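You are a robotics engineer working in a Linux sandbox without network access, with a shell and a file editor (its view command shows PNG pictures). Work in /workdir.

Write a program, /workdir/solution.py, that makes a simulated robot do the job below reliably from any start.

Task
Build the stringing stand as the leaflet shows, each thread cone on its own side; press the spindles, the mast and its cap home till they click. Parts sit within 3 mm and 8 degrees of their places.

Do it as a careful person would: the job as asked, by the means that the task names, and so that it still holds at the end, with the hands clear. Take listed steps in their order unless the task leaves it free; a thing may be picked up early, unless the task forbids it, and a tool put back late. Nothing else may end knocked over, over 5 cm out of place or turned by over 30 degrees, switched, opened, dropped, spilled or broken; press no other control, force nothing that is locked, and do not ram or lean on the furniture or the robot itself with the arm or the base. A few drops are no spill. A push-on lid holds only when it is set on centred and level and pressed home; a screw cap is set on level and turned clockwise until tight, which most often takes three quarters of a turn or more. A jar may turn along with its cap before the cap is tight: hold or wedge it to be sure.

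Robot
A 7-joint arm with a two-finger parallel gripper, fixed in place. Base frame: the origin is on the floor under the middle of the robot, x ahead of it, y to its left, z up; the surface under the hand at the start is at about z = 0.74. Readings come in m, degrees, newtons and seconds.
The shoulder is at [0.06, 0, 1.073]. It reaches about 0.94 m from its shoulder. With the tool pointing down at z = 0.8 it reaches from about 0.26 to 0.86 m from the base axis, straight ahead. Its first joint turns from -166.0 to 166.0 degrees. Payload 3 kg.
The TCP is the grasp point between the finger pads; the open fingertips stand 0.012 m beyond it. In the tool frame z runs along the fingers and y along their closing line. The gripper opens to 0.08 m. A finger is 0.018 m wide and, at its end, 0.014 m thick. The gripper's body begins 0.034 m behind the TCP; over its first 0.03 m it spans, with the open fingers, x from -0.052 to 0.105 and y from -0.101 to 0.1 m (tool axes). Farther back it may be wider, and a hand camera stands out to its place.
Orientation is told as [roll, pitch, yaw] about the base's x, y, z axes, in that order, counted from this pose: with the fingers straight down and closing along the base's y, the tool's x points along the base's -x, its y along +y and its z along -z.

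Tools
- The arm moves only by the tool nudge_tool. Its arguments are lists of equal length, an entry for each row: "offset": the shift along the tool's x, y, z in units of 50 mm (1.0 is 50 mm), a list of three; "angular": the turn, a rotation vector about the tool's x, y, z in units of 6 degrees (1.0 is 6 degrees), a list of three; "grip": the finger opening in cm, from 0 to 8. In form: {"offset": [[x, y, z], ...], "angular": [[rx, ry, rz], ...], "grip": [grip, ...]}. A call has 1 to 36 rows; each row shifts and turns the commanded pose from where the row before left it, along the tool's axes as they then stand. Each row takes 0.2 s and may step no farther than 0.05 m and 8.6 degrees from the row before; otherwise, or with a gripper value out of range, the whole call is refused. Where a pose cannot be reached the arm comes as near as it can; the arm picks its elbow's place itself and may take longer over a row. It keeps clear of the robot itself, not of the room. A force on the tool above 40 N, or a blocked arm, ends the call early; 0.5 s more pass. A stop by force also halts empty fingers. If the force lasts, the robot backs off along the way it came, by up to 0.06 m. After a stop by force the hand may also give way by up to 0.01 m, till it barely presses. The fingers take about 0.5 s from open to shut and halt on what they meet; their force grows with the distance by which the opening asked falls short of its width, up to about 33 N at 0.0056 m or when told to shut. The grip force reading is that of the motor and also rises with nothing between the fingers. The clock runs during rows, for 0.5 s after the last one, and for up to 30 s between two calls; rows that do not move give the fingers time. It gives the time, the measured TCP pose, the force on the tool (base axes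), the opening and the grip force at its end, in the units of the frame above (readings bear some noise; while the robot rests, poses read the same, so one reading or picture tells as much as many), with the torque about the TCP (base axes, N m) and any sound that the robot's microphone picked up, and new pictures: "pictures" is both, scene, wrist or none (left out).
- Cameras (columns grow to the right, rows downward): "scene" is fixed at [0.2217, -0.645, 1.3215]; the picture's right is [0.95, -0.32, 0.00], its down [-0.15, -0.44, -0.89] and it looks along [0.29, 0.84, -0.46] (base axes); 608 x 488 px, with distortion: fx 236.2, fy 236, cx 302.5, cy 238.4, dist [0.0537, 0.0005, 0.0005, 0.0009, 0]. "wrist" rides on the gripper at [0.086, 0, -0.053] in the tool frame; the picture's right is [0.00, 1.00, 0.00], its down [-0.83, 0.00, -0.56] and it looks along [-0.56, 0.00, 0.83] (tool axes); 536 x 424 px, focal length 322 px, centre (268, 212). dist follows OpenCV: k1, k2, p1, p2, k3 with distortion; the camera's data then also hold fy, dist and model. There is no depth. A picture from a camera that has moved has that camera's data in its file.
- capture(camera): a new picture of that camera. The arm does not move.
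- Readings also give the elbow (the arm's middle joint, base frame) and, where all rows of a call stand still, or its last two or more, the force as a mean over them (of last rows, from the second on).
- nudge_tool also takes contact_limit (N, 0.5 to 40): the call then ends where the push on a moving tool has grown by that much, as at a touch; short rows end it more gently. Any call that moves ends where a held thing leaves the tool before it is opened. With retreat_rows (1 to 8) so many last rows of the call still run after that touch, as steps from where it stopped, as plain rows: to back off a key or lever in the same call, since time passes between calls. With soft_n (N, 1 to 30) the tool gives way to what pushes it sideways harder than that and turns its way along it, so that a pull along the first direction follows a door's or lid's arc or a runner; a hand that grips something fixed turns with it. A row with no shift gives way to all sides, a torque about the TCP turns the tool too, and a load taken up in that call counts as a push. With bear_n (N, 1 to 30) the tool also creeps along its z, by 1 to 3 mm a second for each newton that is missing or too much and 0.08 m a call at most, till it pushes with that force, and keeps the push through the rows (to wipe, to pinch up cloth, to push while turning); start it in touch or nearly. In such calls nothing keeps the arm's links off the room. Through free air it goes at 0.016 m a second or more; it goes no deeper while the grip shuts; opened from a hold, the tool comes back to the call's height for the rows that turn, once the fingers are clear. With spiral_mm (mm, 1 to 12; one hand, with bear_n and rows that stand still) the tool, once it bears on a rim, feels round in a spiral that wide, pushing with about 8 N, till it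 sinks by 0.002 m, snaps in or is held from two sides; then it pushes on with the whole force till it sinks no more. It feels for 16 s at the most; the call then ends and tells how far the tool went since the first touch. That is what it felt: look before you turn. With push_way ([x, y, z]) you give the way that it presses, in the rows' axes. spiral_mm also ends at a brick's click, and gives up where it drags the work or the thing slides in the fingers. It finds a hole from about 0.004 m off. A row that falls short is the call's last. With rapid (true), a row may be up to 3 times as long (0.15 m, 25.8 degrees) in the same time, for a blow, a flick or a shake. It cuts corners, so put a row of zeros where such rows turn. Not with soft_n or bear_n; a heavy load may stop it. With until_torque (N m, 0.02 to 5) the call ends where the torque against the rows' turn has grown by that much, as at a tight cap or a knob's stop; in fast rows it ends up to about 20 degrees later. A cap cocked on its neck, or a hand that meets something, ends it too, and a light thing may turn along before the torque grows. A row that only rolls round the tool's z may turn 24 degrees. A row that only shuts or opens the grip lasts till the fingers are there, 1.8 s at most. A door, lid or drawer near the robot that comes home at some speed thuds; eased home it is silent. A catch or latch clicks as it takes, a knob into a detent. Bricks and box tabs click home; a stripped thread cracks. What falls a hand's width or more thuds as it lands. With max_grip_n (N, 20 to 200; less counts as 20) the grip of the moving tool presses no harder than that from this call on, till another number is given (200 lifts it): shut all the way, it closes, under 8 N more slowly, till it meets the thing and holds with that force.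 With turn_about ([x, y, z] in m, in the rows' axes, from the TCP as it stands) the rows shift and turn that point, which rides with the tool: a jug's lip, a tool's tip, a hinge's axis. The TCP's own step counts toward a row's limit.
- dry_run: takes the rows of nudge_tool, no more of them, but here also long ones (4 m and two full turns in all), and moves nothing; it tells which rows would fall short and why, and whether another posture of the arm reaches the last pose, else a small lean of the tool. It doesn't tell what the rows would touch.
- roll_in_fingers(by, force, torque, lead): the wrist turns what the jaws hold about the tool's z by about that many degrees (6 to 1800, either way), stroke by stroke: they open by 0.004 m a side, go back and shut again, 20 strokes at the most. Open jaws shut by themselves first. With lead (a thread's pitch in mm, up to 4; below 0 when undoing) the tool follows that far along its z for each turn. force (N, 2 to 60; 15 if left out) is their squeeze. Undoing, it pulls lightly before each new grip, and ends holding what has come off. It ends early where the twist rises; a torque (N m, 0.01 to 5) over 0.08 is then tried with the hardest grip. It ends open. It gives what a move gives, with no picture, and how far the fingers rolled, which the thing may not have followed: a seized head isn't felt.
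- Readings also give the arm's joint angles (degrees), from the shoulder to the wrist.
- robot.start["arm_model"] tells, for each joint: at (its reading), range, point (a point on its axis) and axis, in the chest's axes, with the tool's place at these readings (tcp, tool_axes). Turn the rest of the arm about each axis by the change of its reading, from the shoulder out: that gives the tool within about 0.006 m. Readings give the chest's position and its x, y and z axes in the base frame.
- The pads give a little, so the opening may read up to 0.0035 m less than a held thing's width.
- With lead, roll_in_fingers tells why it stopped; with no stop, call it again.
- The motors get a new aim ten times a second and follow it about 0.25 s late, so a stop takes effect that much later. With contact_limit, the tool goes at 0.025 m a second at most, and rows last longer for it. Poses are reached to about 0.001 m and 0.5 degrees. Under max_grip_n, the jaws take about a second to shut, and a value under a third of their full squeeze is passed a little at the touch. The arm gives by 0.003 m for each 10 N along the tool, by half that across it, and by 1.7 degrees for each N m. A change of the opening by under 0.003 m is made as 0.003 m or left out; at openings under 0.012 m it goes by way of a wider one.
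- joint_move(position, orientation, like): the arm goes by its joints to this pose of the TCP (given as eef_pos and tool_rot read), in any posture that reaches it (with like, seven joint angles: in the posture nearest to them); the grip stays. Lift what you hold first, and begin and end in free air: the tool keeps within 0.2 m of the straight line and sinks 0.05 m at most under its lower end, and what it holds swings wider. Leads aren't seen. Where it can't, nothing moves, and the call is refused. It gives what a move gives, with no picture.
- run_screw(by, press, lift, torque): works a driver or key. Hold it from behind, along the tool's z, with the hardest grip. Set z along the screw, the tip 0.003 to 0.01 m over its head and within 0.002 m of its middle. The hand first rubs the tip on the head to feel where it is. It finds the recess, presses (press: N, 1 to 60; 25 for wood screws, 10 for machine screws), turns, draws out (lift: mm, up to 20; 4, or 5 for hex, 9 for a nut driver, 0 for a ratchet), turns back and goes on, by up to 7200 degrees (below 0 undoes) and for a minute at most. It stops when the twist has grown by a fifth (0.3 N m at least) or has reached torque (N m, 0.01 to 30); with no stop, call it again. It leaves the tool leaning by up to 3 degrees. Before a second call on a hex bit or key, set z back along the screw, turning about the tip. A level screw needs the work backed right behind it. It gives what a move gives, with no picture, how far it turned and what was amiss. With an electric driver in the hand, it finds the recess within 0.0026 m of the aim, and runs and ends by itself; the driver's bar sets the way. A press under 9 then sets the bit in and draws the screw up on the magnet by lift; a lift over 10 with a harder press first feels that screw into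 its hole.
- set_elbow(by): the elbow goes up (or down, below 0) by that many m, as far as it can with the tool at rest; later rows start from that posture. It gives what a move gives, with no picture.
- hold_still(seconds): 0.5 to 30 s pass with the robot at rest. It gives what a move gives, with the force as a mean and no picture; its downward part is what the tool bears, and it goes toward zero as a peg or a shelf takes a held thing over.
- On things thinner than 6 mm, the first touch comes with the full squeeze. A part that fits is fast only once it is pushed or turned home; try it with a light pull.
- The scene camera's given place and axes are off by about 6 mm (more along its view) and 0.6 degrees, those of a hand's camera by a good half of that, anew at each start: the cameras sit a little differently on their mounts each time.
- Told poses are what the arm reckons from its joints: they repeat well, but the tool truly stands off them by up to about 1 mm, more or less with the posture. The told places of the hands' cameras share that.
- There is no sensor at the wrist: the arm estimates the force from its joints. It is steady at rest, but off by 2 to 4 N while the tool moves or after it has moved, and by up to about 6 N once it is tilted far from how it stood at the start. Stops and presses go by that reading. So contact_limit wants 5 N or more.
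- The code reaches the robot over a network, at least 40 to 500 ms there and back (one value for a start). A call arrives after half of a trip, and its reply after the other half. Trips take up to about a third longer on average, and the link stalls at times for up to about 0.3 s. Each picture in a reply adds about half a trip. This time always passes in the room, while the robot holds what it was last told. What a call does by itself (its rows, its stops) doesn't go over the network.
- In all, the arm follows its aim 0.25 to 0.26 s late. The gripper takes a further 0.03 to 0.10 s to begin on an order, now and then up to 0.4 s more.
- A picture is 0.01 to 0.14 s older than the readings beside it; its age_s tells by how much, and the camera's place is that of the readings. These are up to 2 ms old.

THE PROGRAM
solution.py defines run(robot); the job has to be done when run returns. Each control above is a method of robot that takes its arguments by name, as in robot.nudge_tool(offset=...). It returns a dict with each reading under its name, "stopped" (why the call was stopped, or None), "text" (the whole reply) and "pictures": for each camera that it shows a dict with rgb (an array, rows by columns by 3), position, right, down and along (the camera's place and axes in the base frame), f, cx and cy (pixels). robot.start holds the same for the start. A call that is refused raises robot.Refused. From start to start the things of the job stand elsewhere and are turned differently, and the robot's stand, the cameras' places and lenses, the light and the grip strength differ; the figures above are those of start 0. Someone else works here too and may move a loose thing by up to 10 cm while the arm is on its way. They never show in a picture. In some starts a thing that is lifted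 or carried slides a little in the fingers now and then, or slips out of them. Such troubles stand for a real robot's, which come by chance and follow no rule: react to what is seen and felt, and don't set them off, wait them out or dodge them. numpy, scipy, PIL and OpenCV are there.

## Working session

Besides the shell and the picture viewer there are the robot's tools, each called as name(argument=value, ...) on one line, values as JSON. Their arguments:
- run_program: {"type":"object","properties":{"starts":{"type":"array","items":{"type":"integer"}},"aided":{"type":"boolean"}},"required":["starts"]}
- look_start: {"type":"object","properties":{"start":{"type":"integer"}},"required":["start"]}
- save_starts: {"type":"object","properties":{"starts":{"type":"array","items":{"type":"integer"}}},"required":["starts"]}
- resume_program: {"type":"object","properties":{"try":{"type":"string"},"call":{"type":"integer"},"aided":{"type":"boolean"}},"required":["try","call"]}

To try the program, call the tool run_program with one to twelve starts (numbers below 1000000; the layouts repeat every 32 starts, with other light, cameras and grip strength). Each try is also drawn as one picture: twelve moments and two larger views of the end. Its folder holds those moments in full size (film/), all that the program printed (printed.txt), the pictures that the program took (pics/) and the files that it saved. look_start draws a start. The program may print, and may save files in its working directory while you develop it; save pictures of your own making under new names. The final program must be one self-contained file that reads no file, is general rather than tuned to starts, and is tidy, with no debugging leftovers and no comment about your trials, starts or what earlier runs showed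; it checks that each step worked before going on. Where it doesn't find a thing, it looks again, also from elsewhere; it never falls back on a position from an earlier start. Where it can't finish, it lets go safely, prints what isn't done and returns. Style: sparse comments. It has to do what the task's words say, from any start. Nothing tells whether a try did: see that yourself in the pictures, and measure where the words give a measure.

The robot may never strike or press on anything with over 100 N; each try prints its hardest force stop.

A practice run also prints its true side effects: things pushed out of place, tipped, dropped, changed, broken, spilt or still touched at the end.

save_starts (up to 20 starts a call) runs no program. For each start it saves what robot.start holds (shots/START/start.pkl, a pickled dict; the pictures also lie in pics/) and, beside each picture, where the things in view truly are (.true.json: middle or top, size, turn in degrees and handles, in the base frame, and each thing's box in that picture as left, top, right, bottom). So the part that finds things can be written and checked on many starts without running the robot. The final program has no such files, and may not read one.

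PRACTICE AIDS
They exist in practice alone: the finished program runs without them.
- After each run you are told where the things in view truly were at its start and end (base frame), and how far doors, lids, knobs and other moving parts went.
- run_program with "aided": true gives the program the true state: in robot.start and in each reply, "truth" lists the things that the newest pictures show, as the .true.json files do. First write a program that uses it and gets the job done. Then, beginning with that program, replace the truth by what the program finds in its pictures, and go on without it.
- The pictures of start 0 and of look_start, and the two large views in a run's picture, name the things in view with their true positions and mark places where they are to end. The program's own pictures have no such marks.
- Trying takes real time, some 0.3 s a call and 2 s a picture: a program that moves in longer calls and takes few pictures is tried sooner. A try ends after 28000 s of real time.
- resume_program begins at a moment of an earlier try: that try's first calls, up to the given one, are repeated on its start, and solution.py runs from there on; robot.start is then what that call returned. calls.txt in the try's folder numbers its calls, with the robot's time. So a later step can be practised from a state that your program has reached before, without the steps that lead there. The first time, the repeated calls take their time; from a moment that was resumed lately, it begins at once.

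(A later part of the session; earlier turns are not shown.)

```bash
cd /workdir; cat > dev/explore_base.py <<'E'
import numpy as np, cv2, pickle
from scipy.spatial.transform import Rotation as Rot
R0=np.diag([-1.,1,-1])
def rot(rpy): return Rot.from_euler('xyz',rpy,degrees=True).as_matrix()@R0
CAM=np.array([.086,0,-.053])
class Arm:
    def __init__(s,robot):
        s.r=robot; s.last=robot.start; s.grip=8.; s.n=0
        s.p=np.array(s.last['eef_pos']); s.R=rot(s.last['tool_rot'])
    def rows(s,p,R,step=.045,ang=8):
        d=np.array(p)-s.p; rv=Rot.from_matrix(s.R.T@R).as_rotvec()
        n=max(1,int(np.ceil(max(np.linalg.norm(d)/step,np.degrees(np.linalg.norm(rv))/ang))))
        off=[];an=[];Rc=s.R
        for i in range(n):
            off.append(list(map(float,Rc.T@d/n/.05))); an.append(list(map(float,np.degrees(rv)/n/6)))
            Rc=Rc@Rot.from_rotvec(rv/n).as_matrix()
        return off,an
    def go(s,p,R=None,grip=None,step=.045,**k):
        R=s.R if R is None else R
        if grip is not None: s.grip=grip
        off,an=s.rows(p,R,step)
        for i in range(0,len(off),36):
            s.last=s.r.nudge_tool(offset=off[i:i+36],angular=an[i:i+36],grip=[s.grip]*len(off[i:i+36]),**k)
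        s.p=np.array(p,float); s.R=R
        return s.last
    def shot(s,name,cam='wrist'):
        o=s.r.capture(camera=cam)
        pickle.dump(o,open(name+'.pkl','wb'))
        return o
E
cat dev/explore_base.py > solution.py; cat >> solution.py <<'E'
def run(robot):
    a=Arm(robot)
    a.go([.5,-.05,1.1])
    print(a.last['text'])
    for i,(c,pitch) in enumerate([([.55,-.09,1.08],-25),([.68,-.18,1.05],-25),([.68,0.0,1.05],-25),([.68,-.09,1.05],-25),([.66,-.19,1.04],-10),([.66,0.01,1.04],-10)]):
        R=rot([0,pitch,0]); a.go(np.array(c)-R@CAM,R); print(a.last['text']); a.shot(f'leaf{i}')
    a.go([.5,-.05,1.1],rot([0,0,0]))
    for i,(c,pitch) in enumerate([([.44,-.06,.98],34),([.62,.04,1.05],34),([.56,-.19,.92],34),([.59,.16,.9],34)]):
        R=rot([0,pitch,0]); a.go(a.p*[1,1,0]+[0,0,1.05]); q=np.array(c)-R@CAM; a.go([q[0],q[1],1.05],R); 
        if i in(0,): a.go(q)
        print(a.last['text']); a.shot(f'top{i}')
E
```

```text
(no output)
```

run_program(starts=[22], aided=true)

```text
start 22: the program ran to its end; ended at 27 s after 27 calls; force stops 0; side effects: none; picture: runs/004_start22/film.png
truly, at the start (base frame, m): stringing stand base middle [0.438, -0.057, 0.753], turned -82.0 degrees; cone seat middle [0.59, 0.162, 0.751], turned 124.0 degrees; lime thread cone middle [0.622, 0.039, 0.798], turned 66.0 degrees; cone seat middle [0.407, 0.147, 0.751], turned 141.0 degrees; violet thread cone middle [0.785, 0.221, 0.798], turned 111.0 degrees; thread guide arm middle [0.56, -0.187, 0.746], turned -91.0 degrees; small bead cup middle [0.686, 0.263, 0.753], turned -77.0 degrees; cone spindle middle [0.659, -0.1, 0.803], turned -76.0 degrees; cone spindle middle [0.672, -0.153, 0.803], turned -76.0 degrees; square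 mast middle [0.685, -0.207, 0.85], turned -76.0 degrees; mast cap middle [0.619, -0.351, 0.75], turned -142.0 degrees; spindle block middle [0.672, -0.153, 0.754], turned -76.0 degrees; stringing stand leaflet middle [0.929, -0.089, 0.873], turned -84.0 degrees
truly, at the end (base frame, m): stringing stand base middle [0.438, -0.057, 0.753], turned -82.0 degrees; cone seat middle [0.59, 0.162, 0.751], turned 124.0 degrees; lime thread cone middle [0.622, 0.039, 0.798], turned 66.0 degrees; cone seat middle [0.407, 0.147, 0.751], turned 141.0 degrees; violet thread cone middle [0.785, 0.221, 0.798], turned 111.0 degrees; thread guide arm middle [0.56, -0.187, 0.746], turned -91.0 degrees; small bead cup middle [0.686, 0.263, 0.753], turned -77.0 degrees; cone spindle middle [0.659, -0.1, 0.803], turned -76.0 degrees; cone spindle middle [0.672, -0.153, 0.803], turned -76.0 degrees; square mast middle [0.685, -0.207, 0.85], turned -76.0 degrees; mast cap middle [0.619, -0.351, 0.75], turned -142.0 degrees; spindle block middle [0.672, -0.153, 0.754], turned -76.0 degrees; stringing stand leaflet middle [0.929, -0.089, 0.873], turned -84.0 degrees
.05]
gripper_width: 0.0801
finger_force: 0.2
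joint angles: [-6.6, 29.0, -11.1, 91.0, 10.5, 51.2, -21.8]
elbow: [0.2809, -0.0418, 1.31]
joints allow a turn about the tool's z of: [150.0, -200.0]
chest position: [-0.0001, -0.0001, 1.073]
chest axes: [[1.0, -0.0001, 0.0], [0.0001, 1.0, 0.0], [0.0, 0.0, 1.0]]
time_s: 10.4
eef_pos: [0.7538, 0.0092, 1.0032]
tool_rot: [-0.1, -10.1, -0.3]
ft_force: [-1.2, -1.9, -1.0]
wrist_torque: [0.28, -0.14, -0.03]
gripper_width: 0.0801
finger_force: 0.1
joint angles: [8.3, 24.0, -8.5, 98.7, 4.3, 47.5, -1.5]
elbow: [0.2631, 0.0169, 1.328]
joints allow a turn about the tool's z of: [140.0, -220.0]
chest position: [-0.0001, -0.0002, 1.073]
chest axes: [[1.0, 0.0001, 0.0], [-0.0001, 1.0, 0.0001], [0.0, -0.0001, 1.0]]
time_s: 16.5
eef_pos: [0.482, -0.0601, 0.8881]
tool_rot: [0.2, 34.1, 0.2]
ft_force: [-0.5, -0.4, 0.0]
wrist_torque: [-0.15, -0.11, 0.02]
gripper_width: 0.0801
finger_force: 0.0
joint angles: [6.1, 15.8, -13.0, 125.8, -0.6, 72.8, -7.2]
elbow: [0.2238, -0.001, 1.355]
joints allow a turn about the tool's z of: [130.0, -210.0]
chest position: [-0.0002, -0.0001, 1.073]
chest axes: [[1.0, 0.0, 0.0001], [0.0, 1.0, 0.0], [-0.0001, 0.0, 1.0]]
time_s: 19.7
eef_pos: [0.6616, 0.0395, 1.0506]
tool_rot: [0.1, 33.9, 0.1]
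ft_force: [0.0, -0.1, -0.4]
wrist_torque: [-0.2, 0.06, -0.05]
gripper_width: 0.0801
finger_force: 0.0
joint angles: [8.4, 36.2, -8.0, 67.3, 5.3, 110.7, 0.7]
elbow: [0.3121, 0.026, 1.2801]
joints allow a turn about the tool's z of: [130.0, -220.0]
chest position: [-0.0002, -0.0001, 1.073]
chest axes: [[1.0, 0.0, 0.0001], [0.0, 1.0, 0.0], [-0.0001, 0.0, 1.0]]
time_s: 22.5
eef_pos: [0.6015, -0.1901, 1.0498]
tool_rot: [0.5, 33.9, 0.3]
ft_force: [-0.7, 1.3, -1.0]
wrist_torque: [-0.38, 0.01, 0.14]
gripper_width: 0.0801
finger_force: 0.0
joint angles: [-2.5, 28.7, -17.5, 81.2, -2.7, 103.5, -20.4]
elbow: [0.2789, -0.034, 1.3121]
joints allow a turn about the tool's z of: [180.0, -200.0]
chest position: [-0.0001, -0.0, 1.073]
chest axes: [[1.0, -0.0001, -0.0001], [0.0001, 1.0, -0.0002], [0.0001, 0.0002, 1.0]]
time_s: 26.4
eef_pos: [0.632, 0.1584, 1.05]
tool_rot: [0.0, 34.0, 0.0]
ft_force: [0.4, 0.2, -0.4]
wrist_torque: [-0.13, 0.06, 0.11]
gripper_width: 0.0801
finger_force: 0.1
joint angles: [16.2, 32.7, -4.9, 73.1, 9.4, 107.6, 11.4]
elbow: [0.2921, 0.06, 1.294]
joints allow a turn about the tool's z of: [110.0, -230.0]
chest position: [-0.0001, -0.0001, 1.073]
chest axes: [[1.0, 0.0, 0.0], [0.0, 1.0, 0.0], [0.0, 0.0, 1.0]]
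```

```bash
cd /workdir; ls -R runs/004_start22 | head -70; cat runs/004_start22/calls.txt | head; cat > dev/show.py <<'E'
import sys,pickle,cv2,numpy as np
out=sys.argv[1]; sc=float(sys.argv[2]); flip=int(sys.argv[3]); ims=[]
for f in sys.argv[4:]:
    im=cv2.imread(f) if f.endswith('png') else list(pickle.load(open(f,'rb'))['pictures'].values())[0]['rgb'][:,:,::-1]
    if flip: im=im[::-1,::-1]
    ims.append(cv2.resize(np.ascontiguousarray(im),None,fx=sc,fy=sc,interpolation=cv2.INTER_CUBIC))
n=max(1,int(2000//ims[0].shape[1])); n=min(n,len(ims))
while len(ims)%n: ims.append(ims[0]*0)
cv2.imwrite(out,np.vstack([np.hstack(ims[i:i+n]) for i in range(0,len(ims),n)]))
E
python3 dev/show.py tmp/a.png 1.8 1 runs/004_start22/leaf{0,1,2,3}.pkl
```

```text
runs/004_start22:
calls.txt
film
film.png
leaf0.pkl
leaf1.pkl
leaf2.pkl
leaf3.pkl
leaf4.pkl
leaf5.pkl
pics
printed.txt
solution.py
top0.pkl
top1.pkl
top2.pkl
top3.pkl

runs/004_start22/film:
00_0s.png
01_0s.png
02_6s.png
03_6s.png
04_13s.png
05_13s.png
06_18s.png
07_18s.png
08_23s.png
09_23s.png
10_27s.png
11_27s.png

runs/004_start22/pics:
000_scene.json
000_scene.png
000_wrist.json
000_wrist.png
003_wrist.json
003_wrist.png
005_wrist.json
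005_wrist.png
008_wrist.json
008_wrist.png
010_wrist.json
010_wrist.png
012_wrist.json
012_wrist.png
014_wrist.json
014_wrist.png
020_wrist.json
020_wrist.png
024_wrist.json
024_wrist.png
027_wrist.json
027_wrist.png
031_wrist.json
031_wrist.png
1 1.3 s nudge_tool
2 2.7 s nudge_tool
3 2.8 s capture
4 4.3 s nudge_tool
5 4.4 s capture
6 5.9 s nudge_tool
7 6.0 s capture
8 7.0 s nudge_tool
9 7.1 s capture
10 8.6 s nudge_tool
```

View /workdir/tmp/a.png

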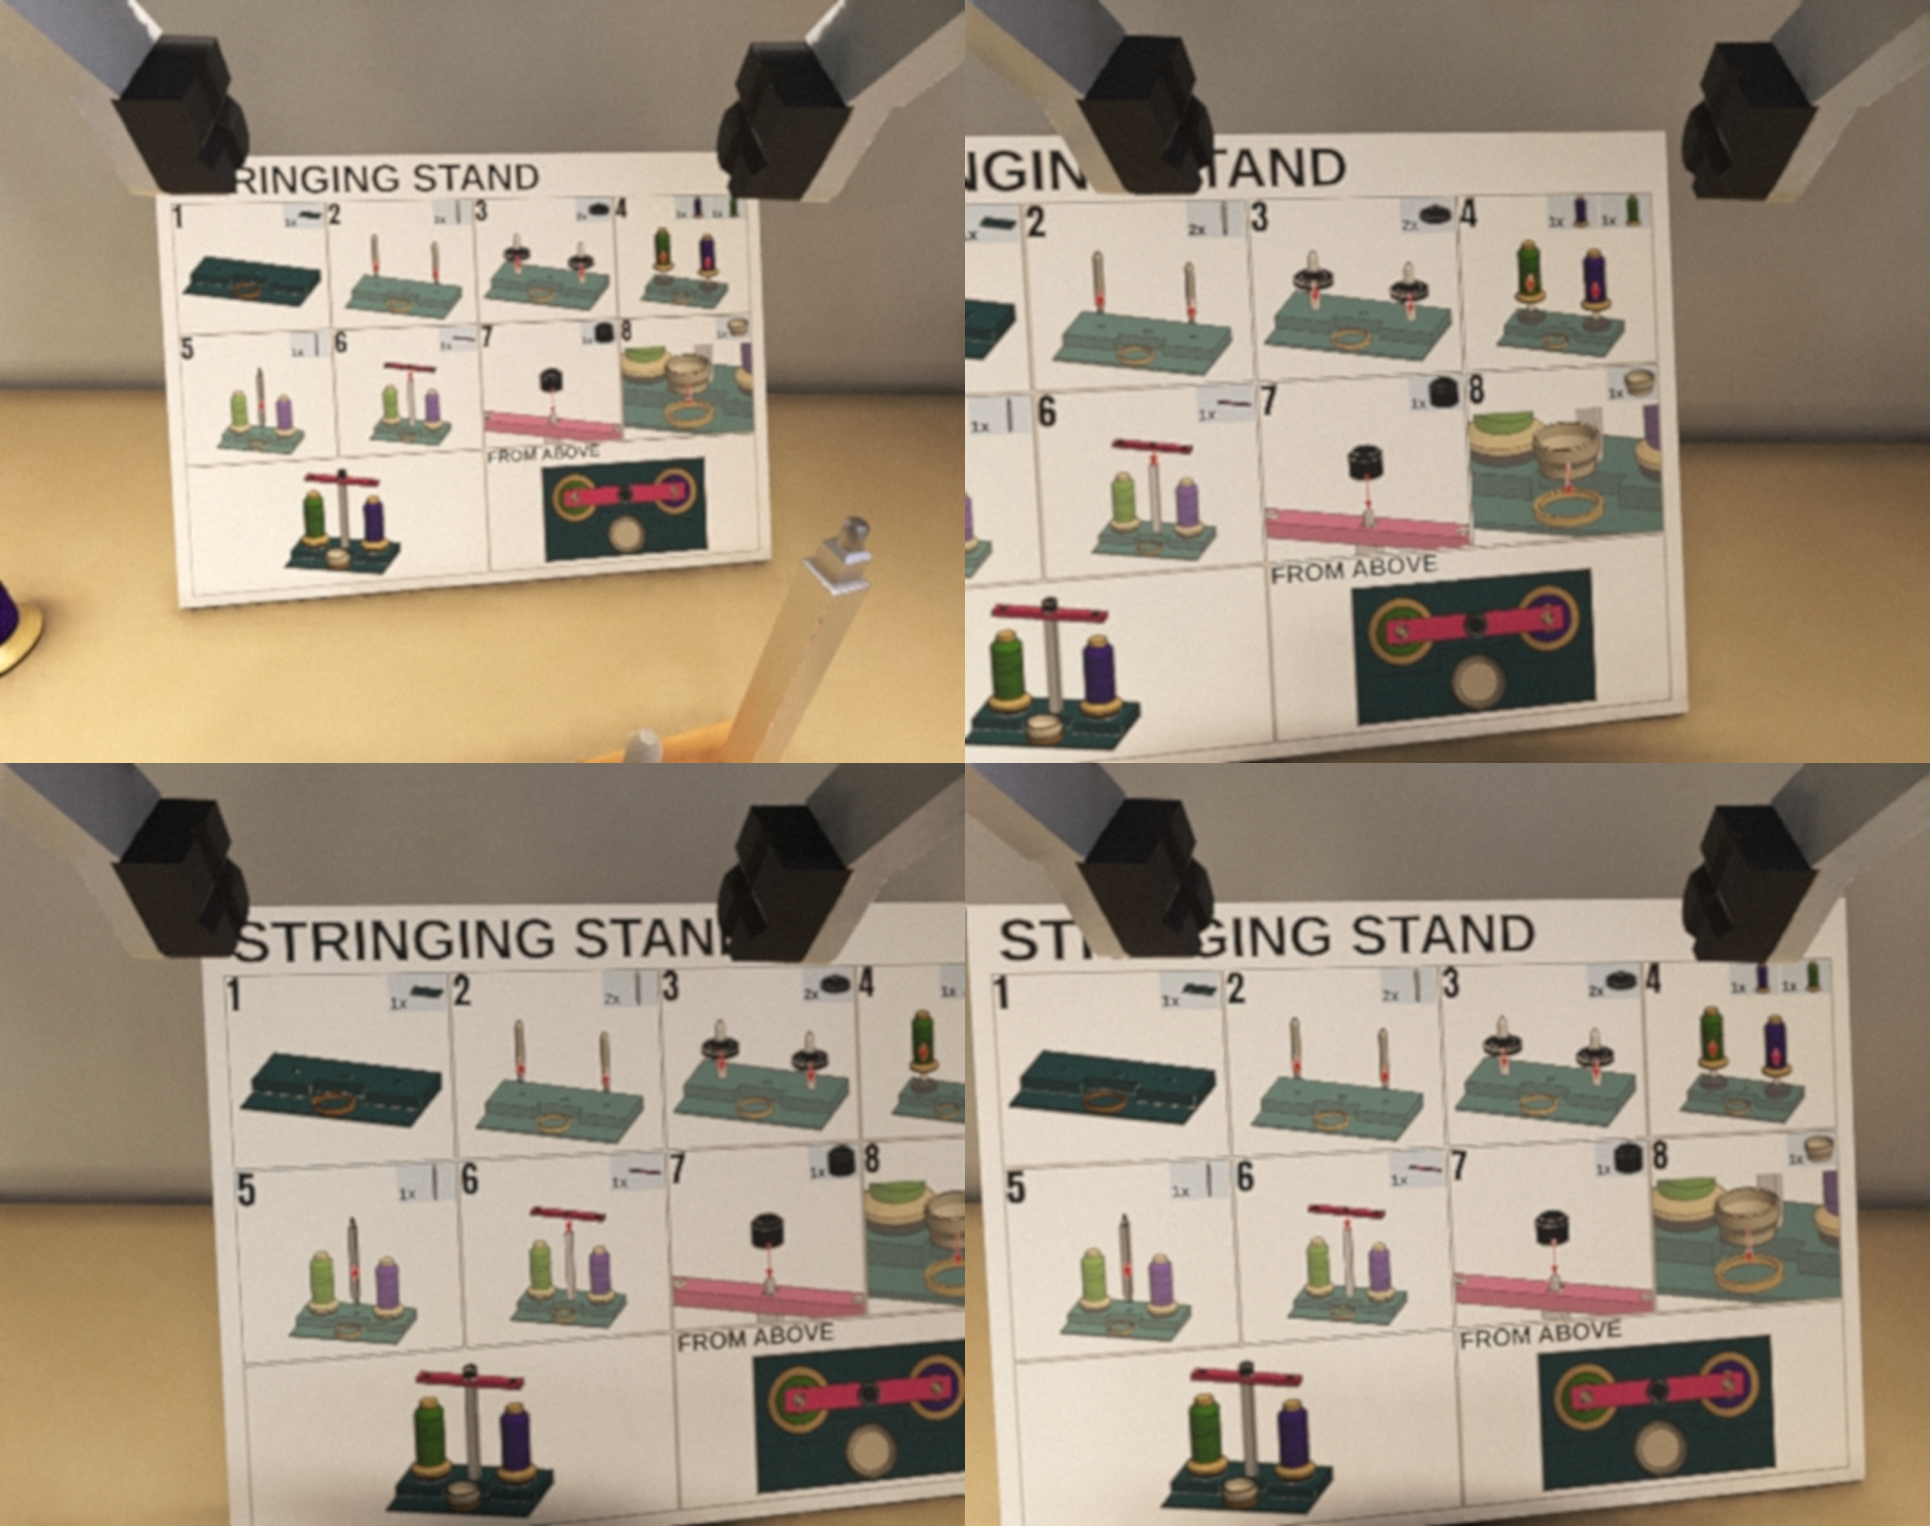

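```bash
cd /workdir; python3 dev/show.py tmp/a.png 1.8 0 runs/004_start22/top{0,1,2,3}.pkl
```

```text
(no output)
```

View /workdir/tmp/a.png

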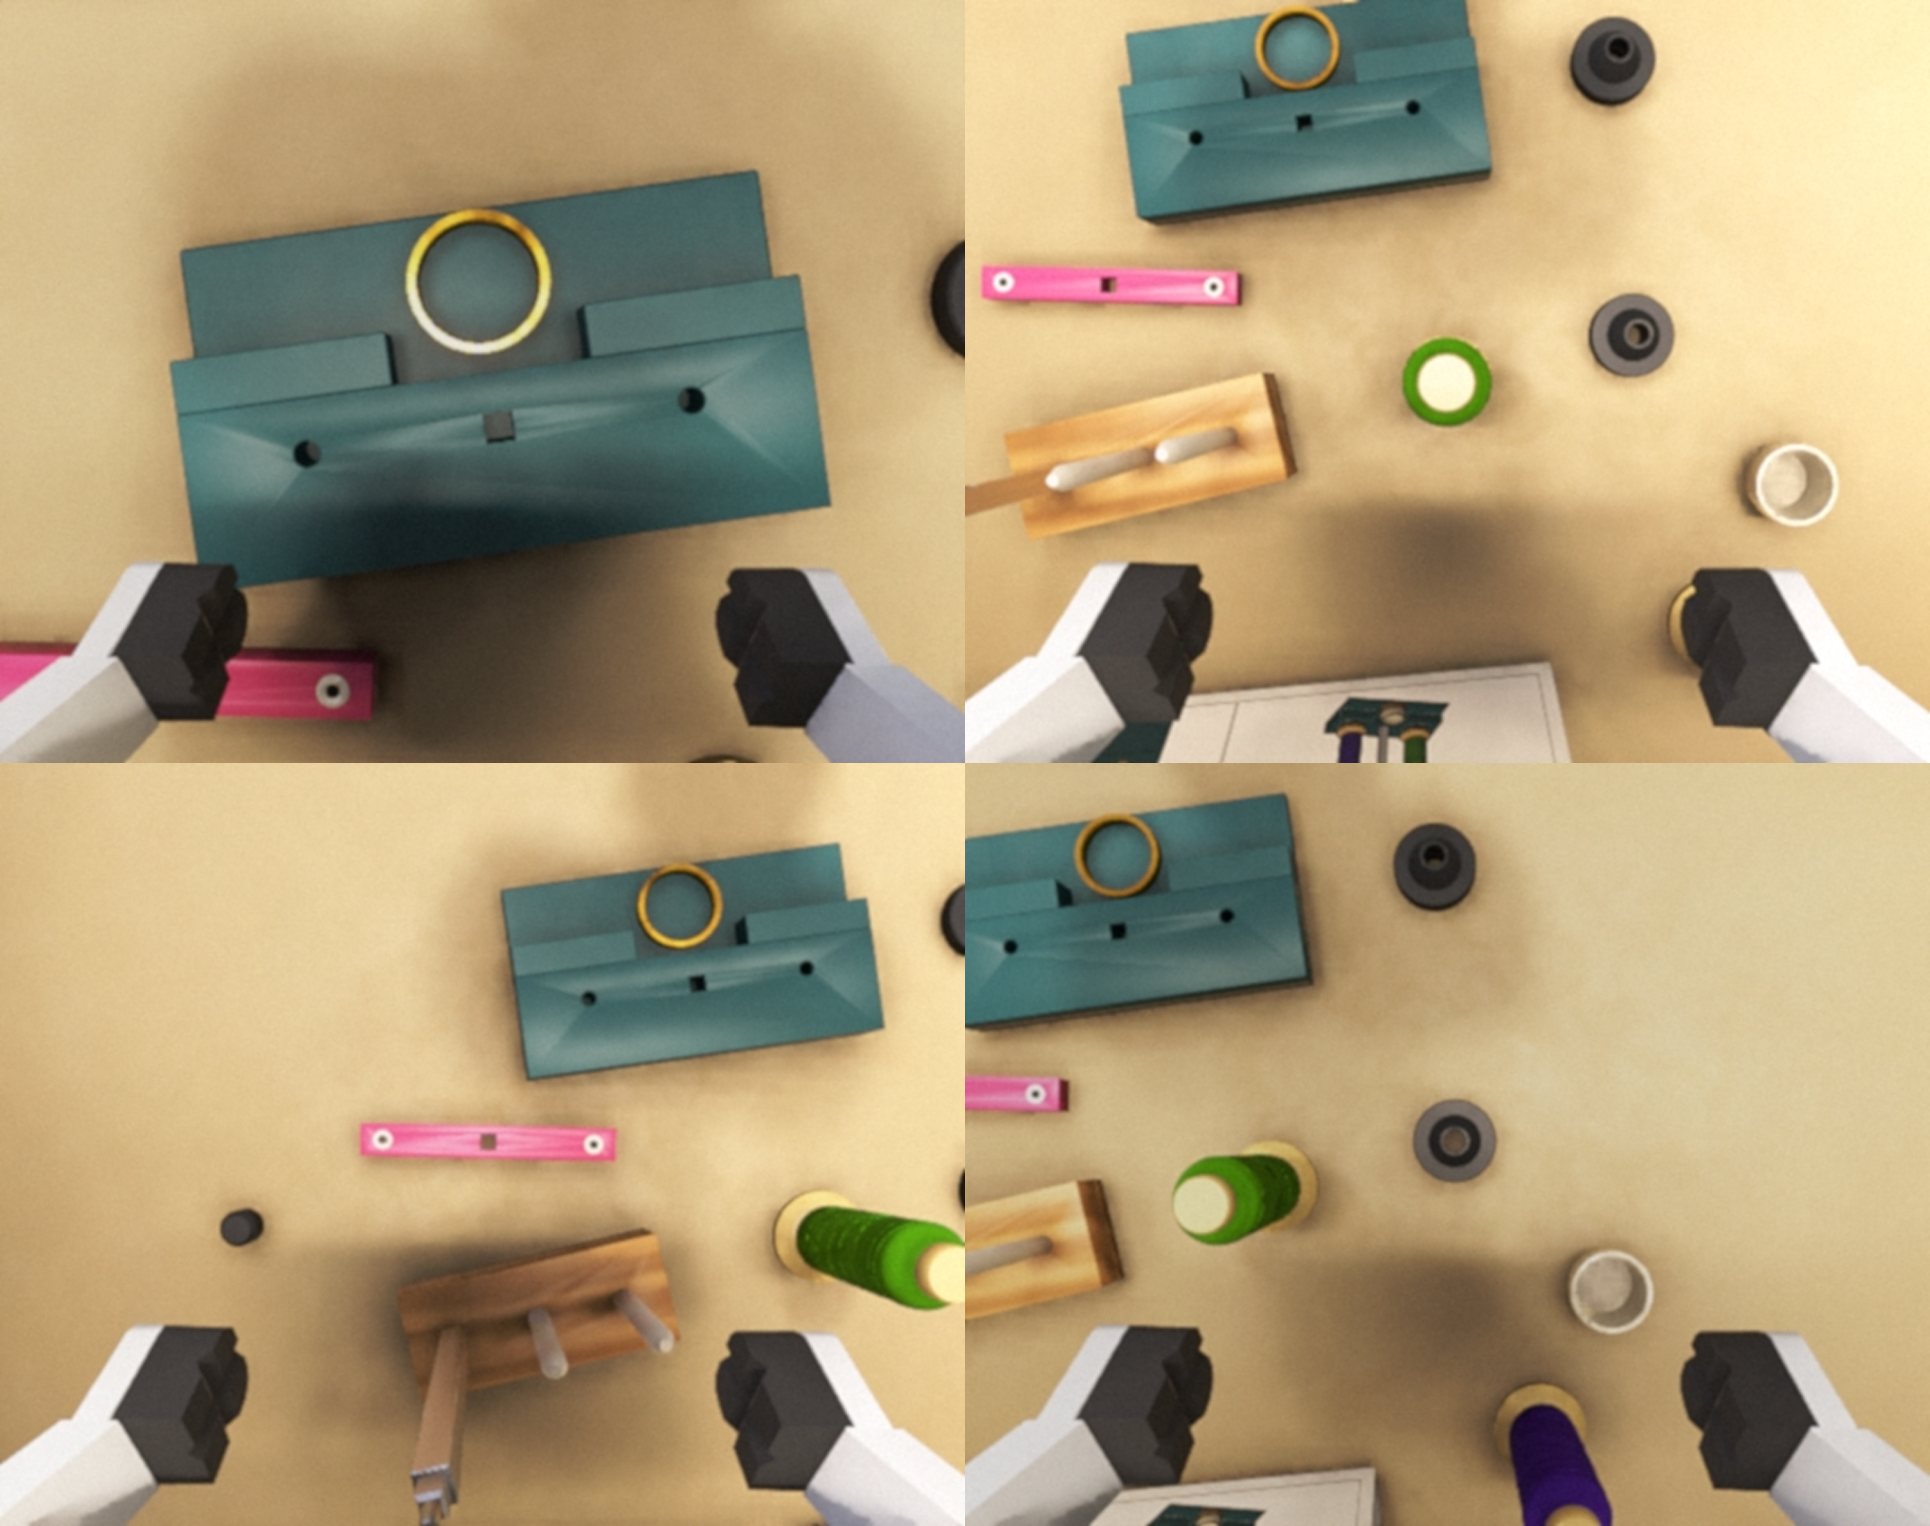

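View /workdir/tmp/m_scene_8.png

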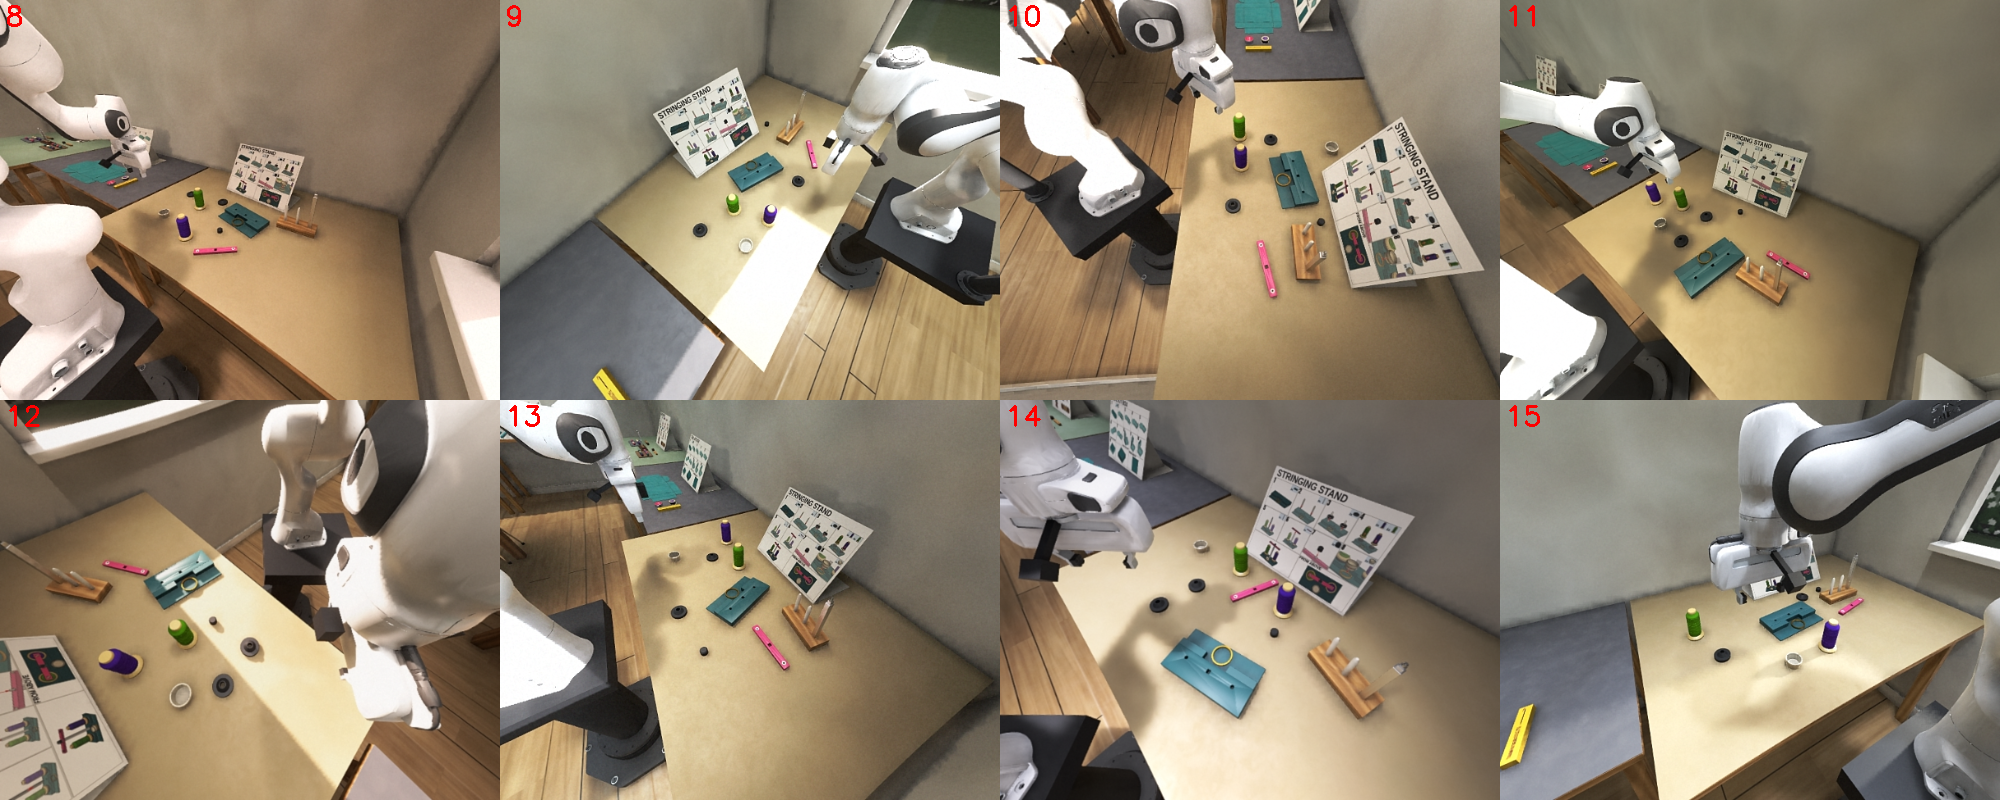

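```bash
cd /workdir; cat > dev/hand.py <<'E'
import pickle,cv2,numpy as np
def proj(pic,P):
    d=np.atleast_2d(P)-pic['position']
    c=np.stack([d@pic['right'],d@pic['down'],d@pic['along']],1)
    K=np.array([[pic['f'],0,pic['cx']],[0,pic.get('fy',pic['f']),pic['cy']],[0,0,1]])
    return cv2.projectPoints(c,np.zeros(3),np.zeros(3),K,np.array(pic.get('dist',np.zeros(5))))[0][:,0]
ims=[]
for s in (4,7,10,14,15,1):
    d=pickle.load(open(f'shots/{s}/start.pkl','rb')); pic=d['pictures']['scene']; p=np.array(d['eef_pos'])
    c=proj(pic,p+[0,0,.07])[0]; k=4
    M=np.array([[k,0,330-k*c[0]],[0,k,330-k*c[1]]]); im=cv2.warpAffine(pic['rgb'][:,:,::-1].copy(),M,(660,660),flags=cv2.INTER_CUBIC)
    R0=np.diag([-1.,1,-1])
    def pl(a,b,col):
        q=proj(pic,p+np.array([a,b])@R0.T)@M[:,:2].T+M[:,2]; cv2.line(im,tuple(q[0].astype(int)),tuple(q[1].astype(int)),col,1)
    for z in (0,-.034,-.064,-.1,-.15):
        pl([-.052,0,z],[.105,0,z],(0,0,255))
    for x in (-.052,0,.032,.086,.105): pl([x,0,0],[x,0,-.15],(0,255,0))
    ims.append(im)
cv2.imwrite('tmp/a.png',np.vstack([np.hstack(ims[:3]),np.hstack(ims[3:])]))
E
python3 dev/hand.py
```

```text
(no output)
```

View /workdir/tmp/a.png

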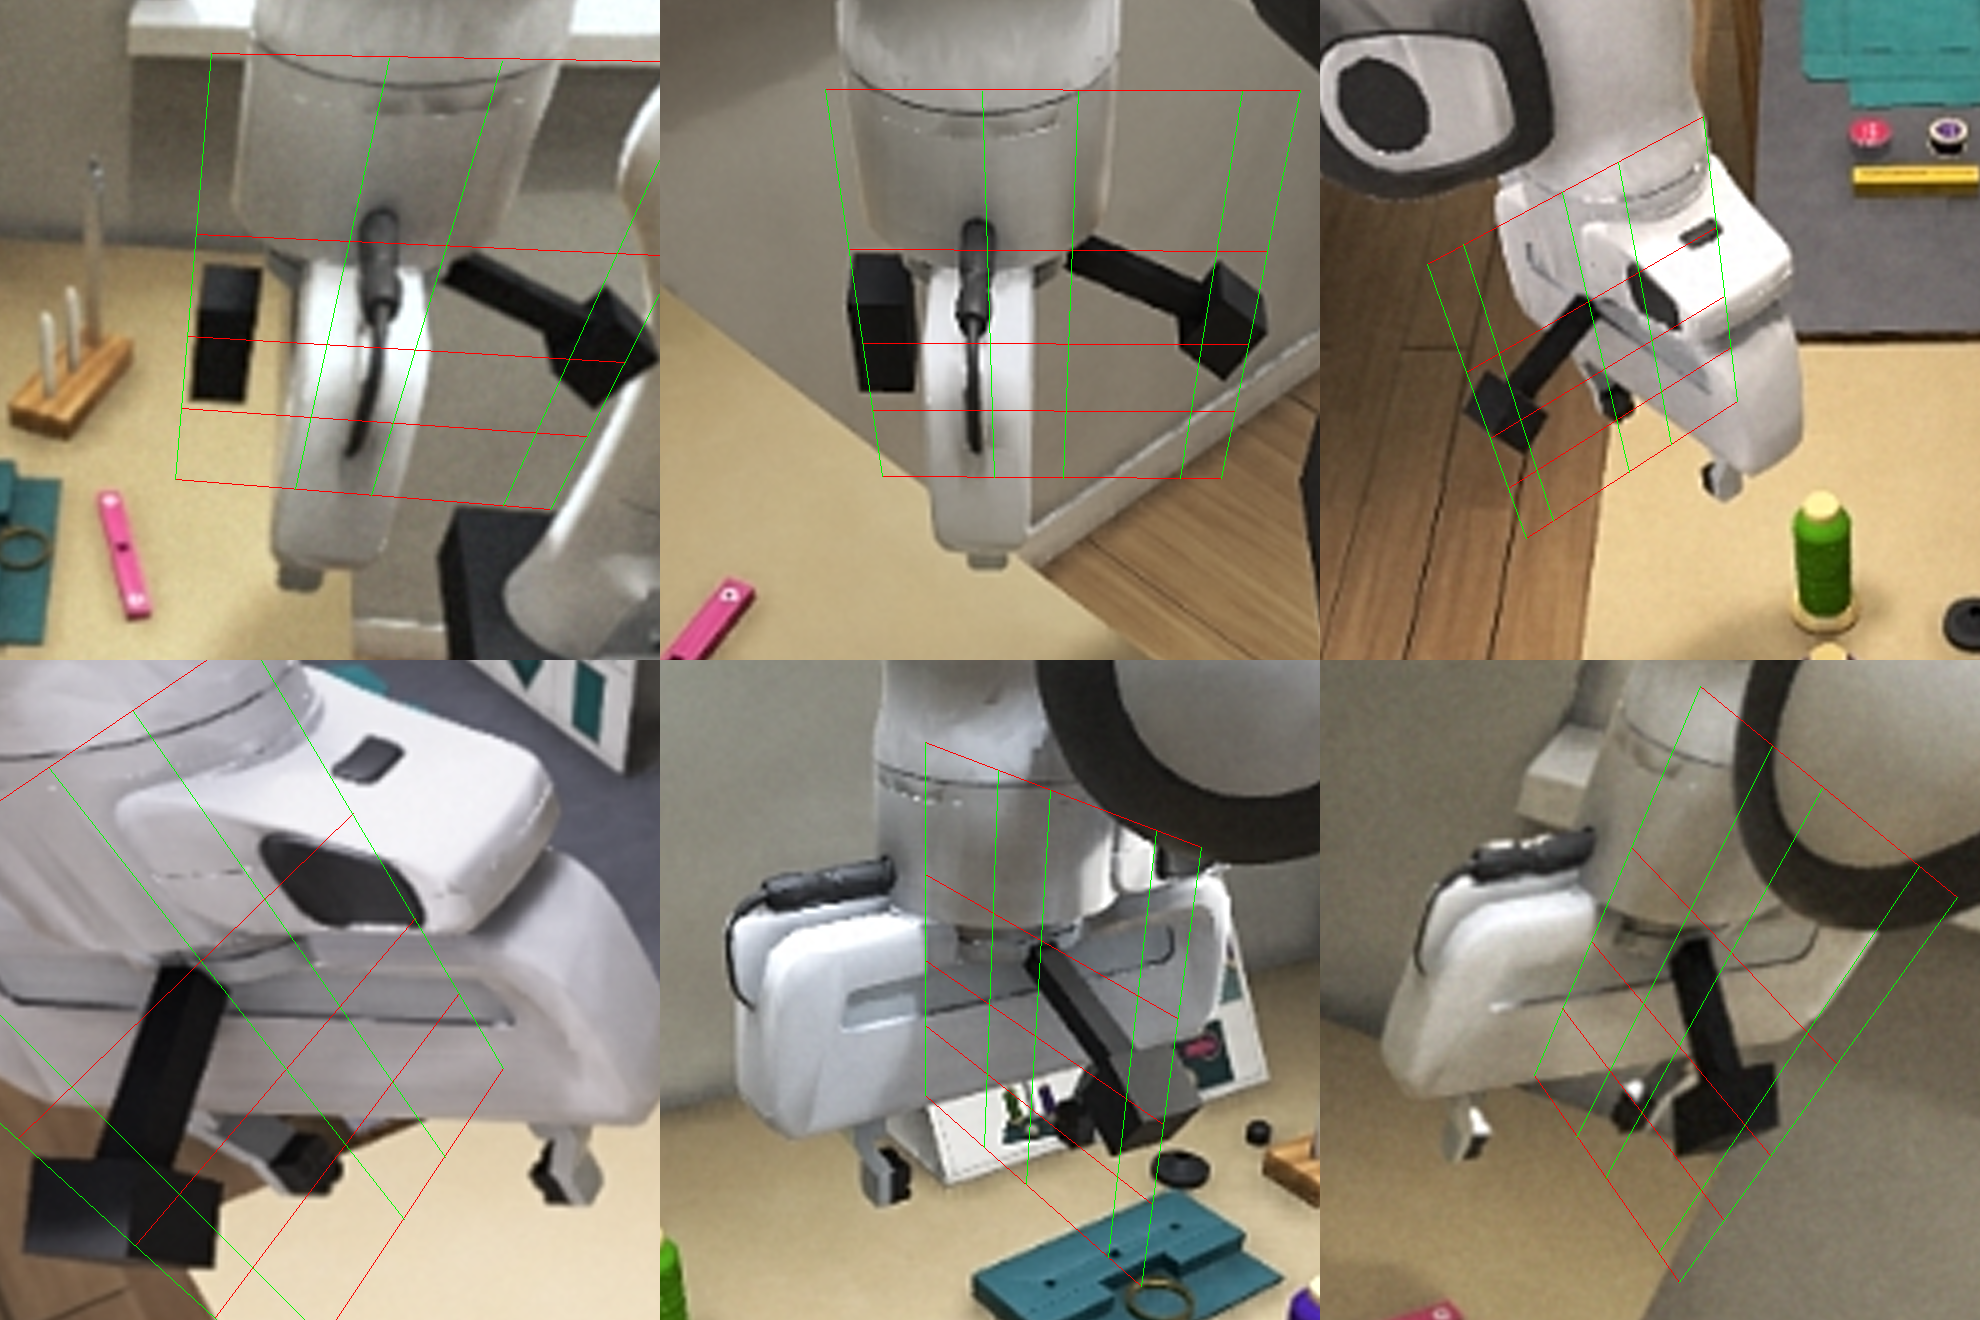

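```bash
cd /workdir; cat dev/explore_base.py > solution.py; cat >> solution.py <<'E'
AL=np.array([-.5619,0,.8273])
def run(robot):
    a=Arm(robot)
    def view(name,t,pitch,yaw,d,hi=1.03):
        R=rot([0,pitch,yaw]); c=np.array(t)-R@AL*d; q=c-R@CAM
        a.go([a.p[0],a.p[1],max(hi,a.p[2])]); a.go([q[0],q[1],max(hi,q[2])],R); a.go(q); a.shot(name)
    view('b0',[.438,-.057,.76],34,0,.22)
    view('b1',[.438,-.057,.76],0,0,.24,.9)
    view('b2',[.438,-.057,.76],0,90,.24,.9)
    view('b3',[.438,-.057,.76],0,180,.24,.9)
    view('b4',[.438,-.057,.76],0,-90,.24,.9)
    view('b5',[.438,-.057,.76],-20,0,.22,.9)
    view('s0',[.407,.147,.75],-15,0,.16,.9)
    view('s1',[.407,.147,.75],30,0,.14,.9)
    view('c0',[.622,.039,.80],-20,0,.22)
    view('u0',[.686,.263,.75],-15,30,.17)
    view('u1',[.686,.263,.75],25,30,.15,.9)
    view('k0',[.619,-.351,.75],-15,-20,.16)
    view('k1',[.619,-.351,.75],25,-20,.14,.85)
    view('a0',[.56,-.187,.75],-10,0,.18)
    view('a1',[.56,-.187,.75],5,0,.16,.85)
    view('p0',[.665,-.125,.80],-20,10,.22)
    view('m0',[.685,-.207,.93],-30,10,.15)
    a.go(a.p+[-.1,0,.05],grip=0); a.go(a.p); a.shot('f0')
E
```

```text
(no output)
```

run_program(starts=[22])

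```text
start 22: the program ran to its end; ended at 72 s after 71 calls; force stops 0; side effects: none; picture: runs/005_start22/film.png
truly, at the start (base frame, m): stringing stand base middle [0.438, -0.057, 0.753], turned -82.0 degrees; cone seat middle [0.59, 0.162, 0.751], turned 124.0 degrees; lime thread cone middle [0.622, 0.039, 0.798], turned 66.0 degrees; cone seat middle [0.407, 0.147, 0.751], turned 141.0 degrees; violet thread cone middle [0.785, 0.221, 0.798], turned 111.0 degrees; thread guide arm middle [0.56, -0.187, 0.746], turned -91.0 degrees; small bead cup middle [0.686, 0.263, 0.753], turned -77.0 degrees; cone spindle middle [0.659, -0.1, 0.803], turned -76.0 degrees; cone spindle middle [0.672, -0.153, 0.803], turned -76.0 degrees; square mast middle [0.685, -0.207, 0.85], turned -76.0 degrees; mast cap middle [0.619, -0.351, 0.75], turned -142.0 degrees; spindle block middle [0.672, -0.153, 0.754], turned -76.0 degrees; stringing stand leaflet middle [0.929, -0.089, 0.873], turned -84.0 degrees
truly, at the end (base frame, m): cone seat middle [0.407, 0.147, 0.751], turned 141.0 degrees
```

```bash
cd /workdir; python3 dev/show.py tmp/a.png 1.24 1 runs/005_start22/{b1,b5,s0,s1,c0,u0,u1,k0,a0,p0,m0,f0}.pkl
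```

```text
(no output)
```

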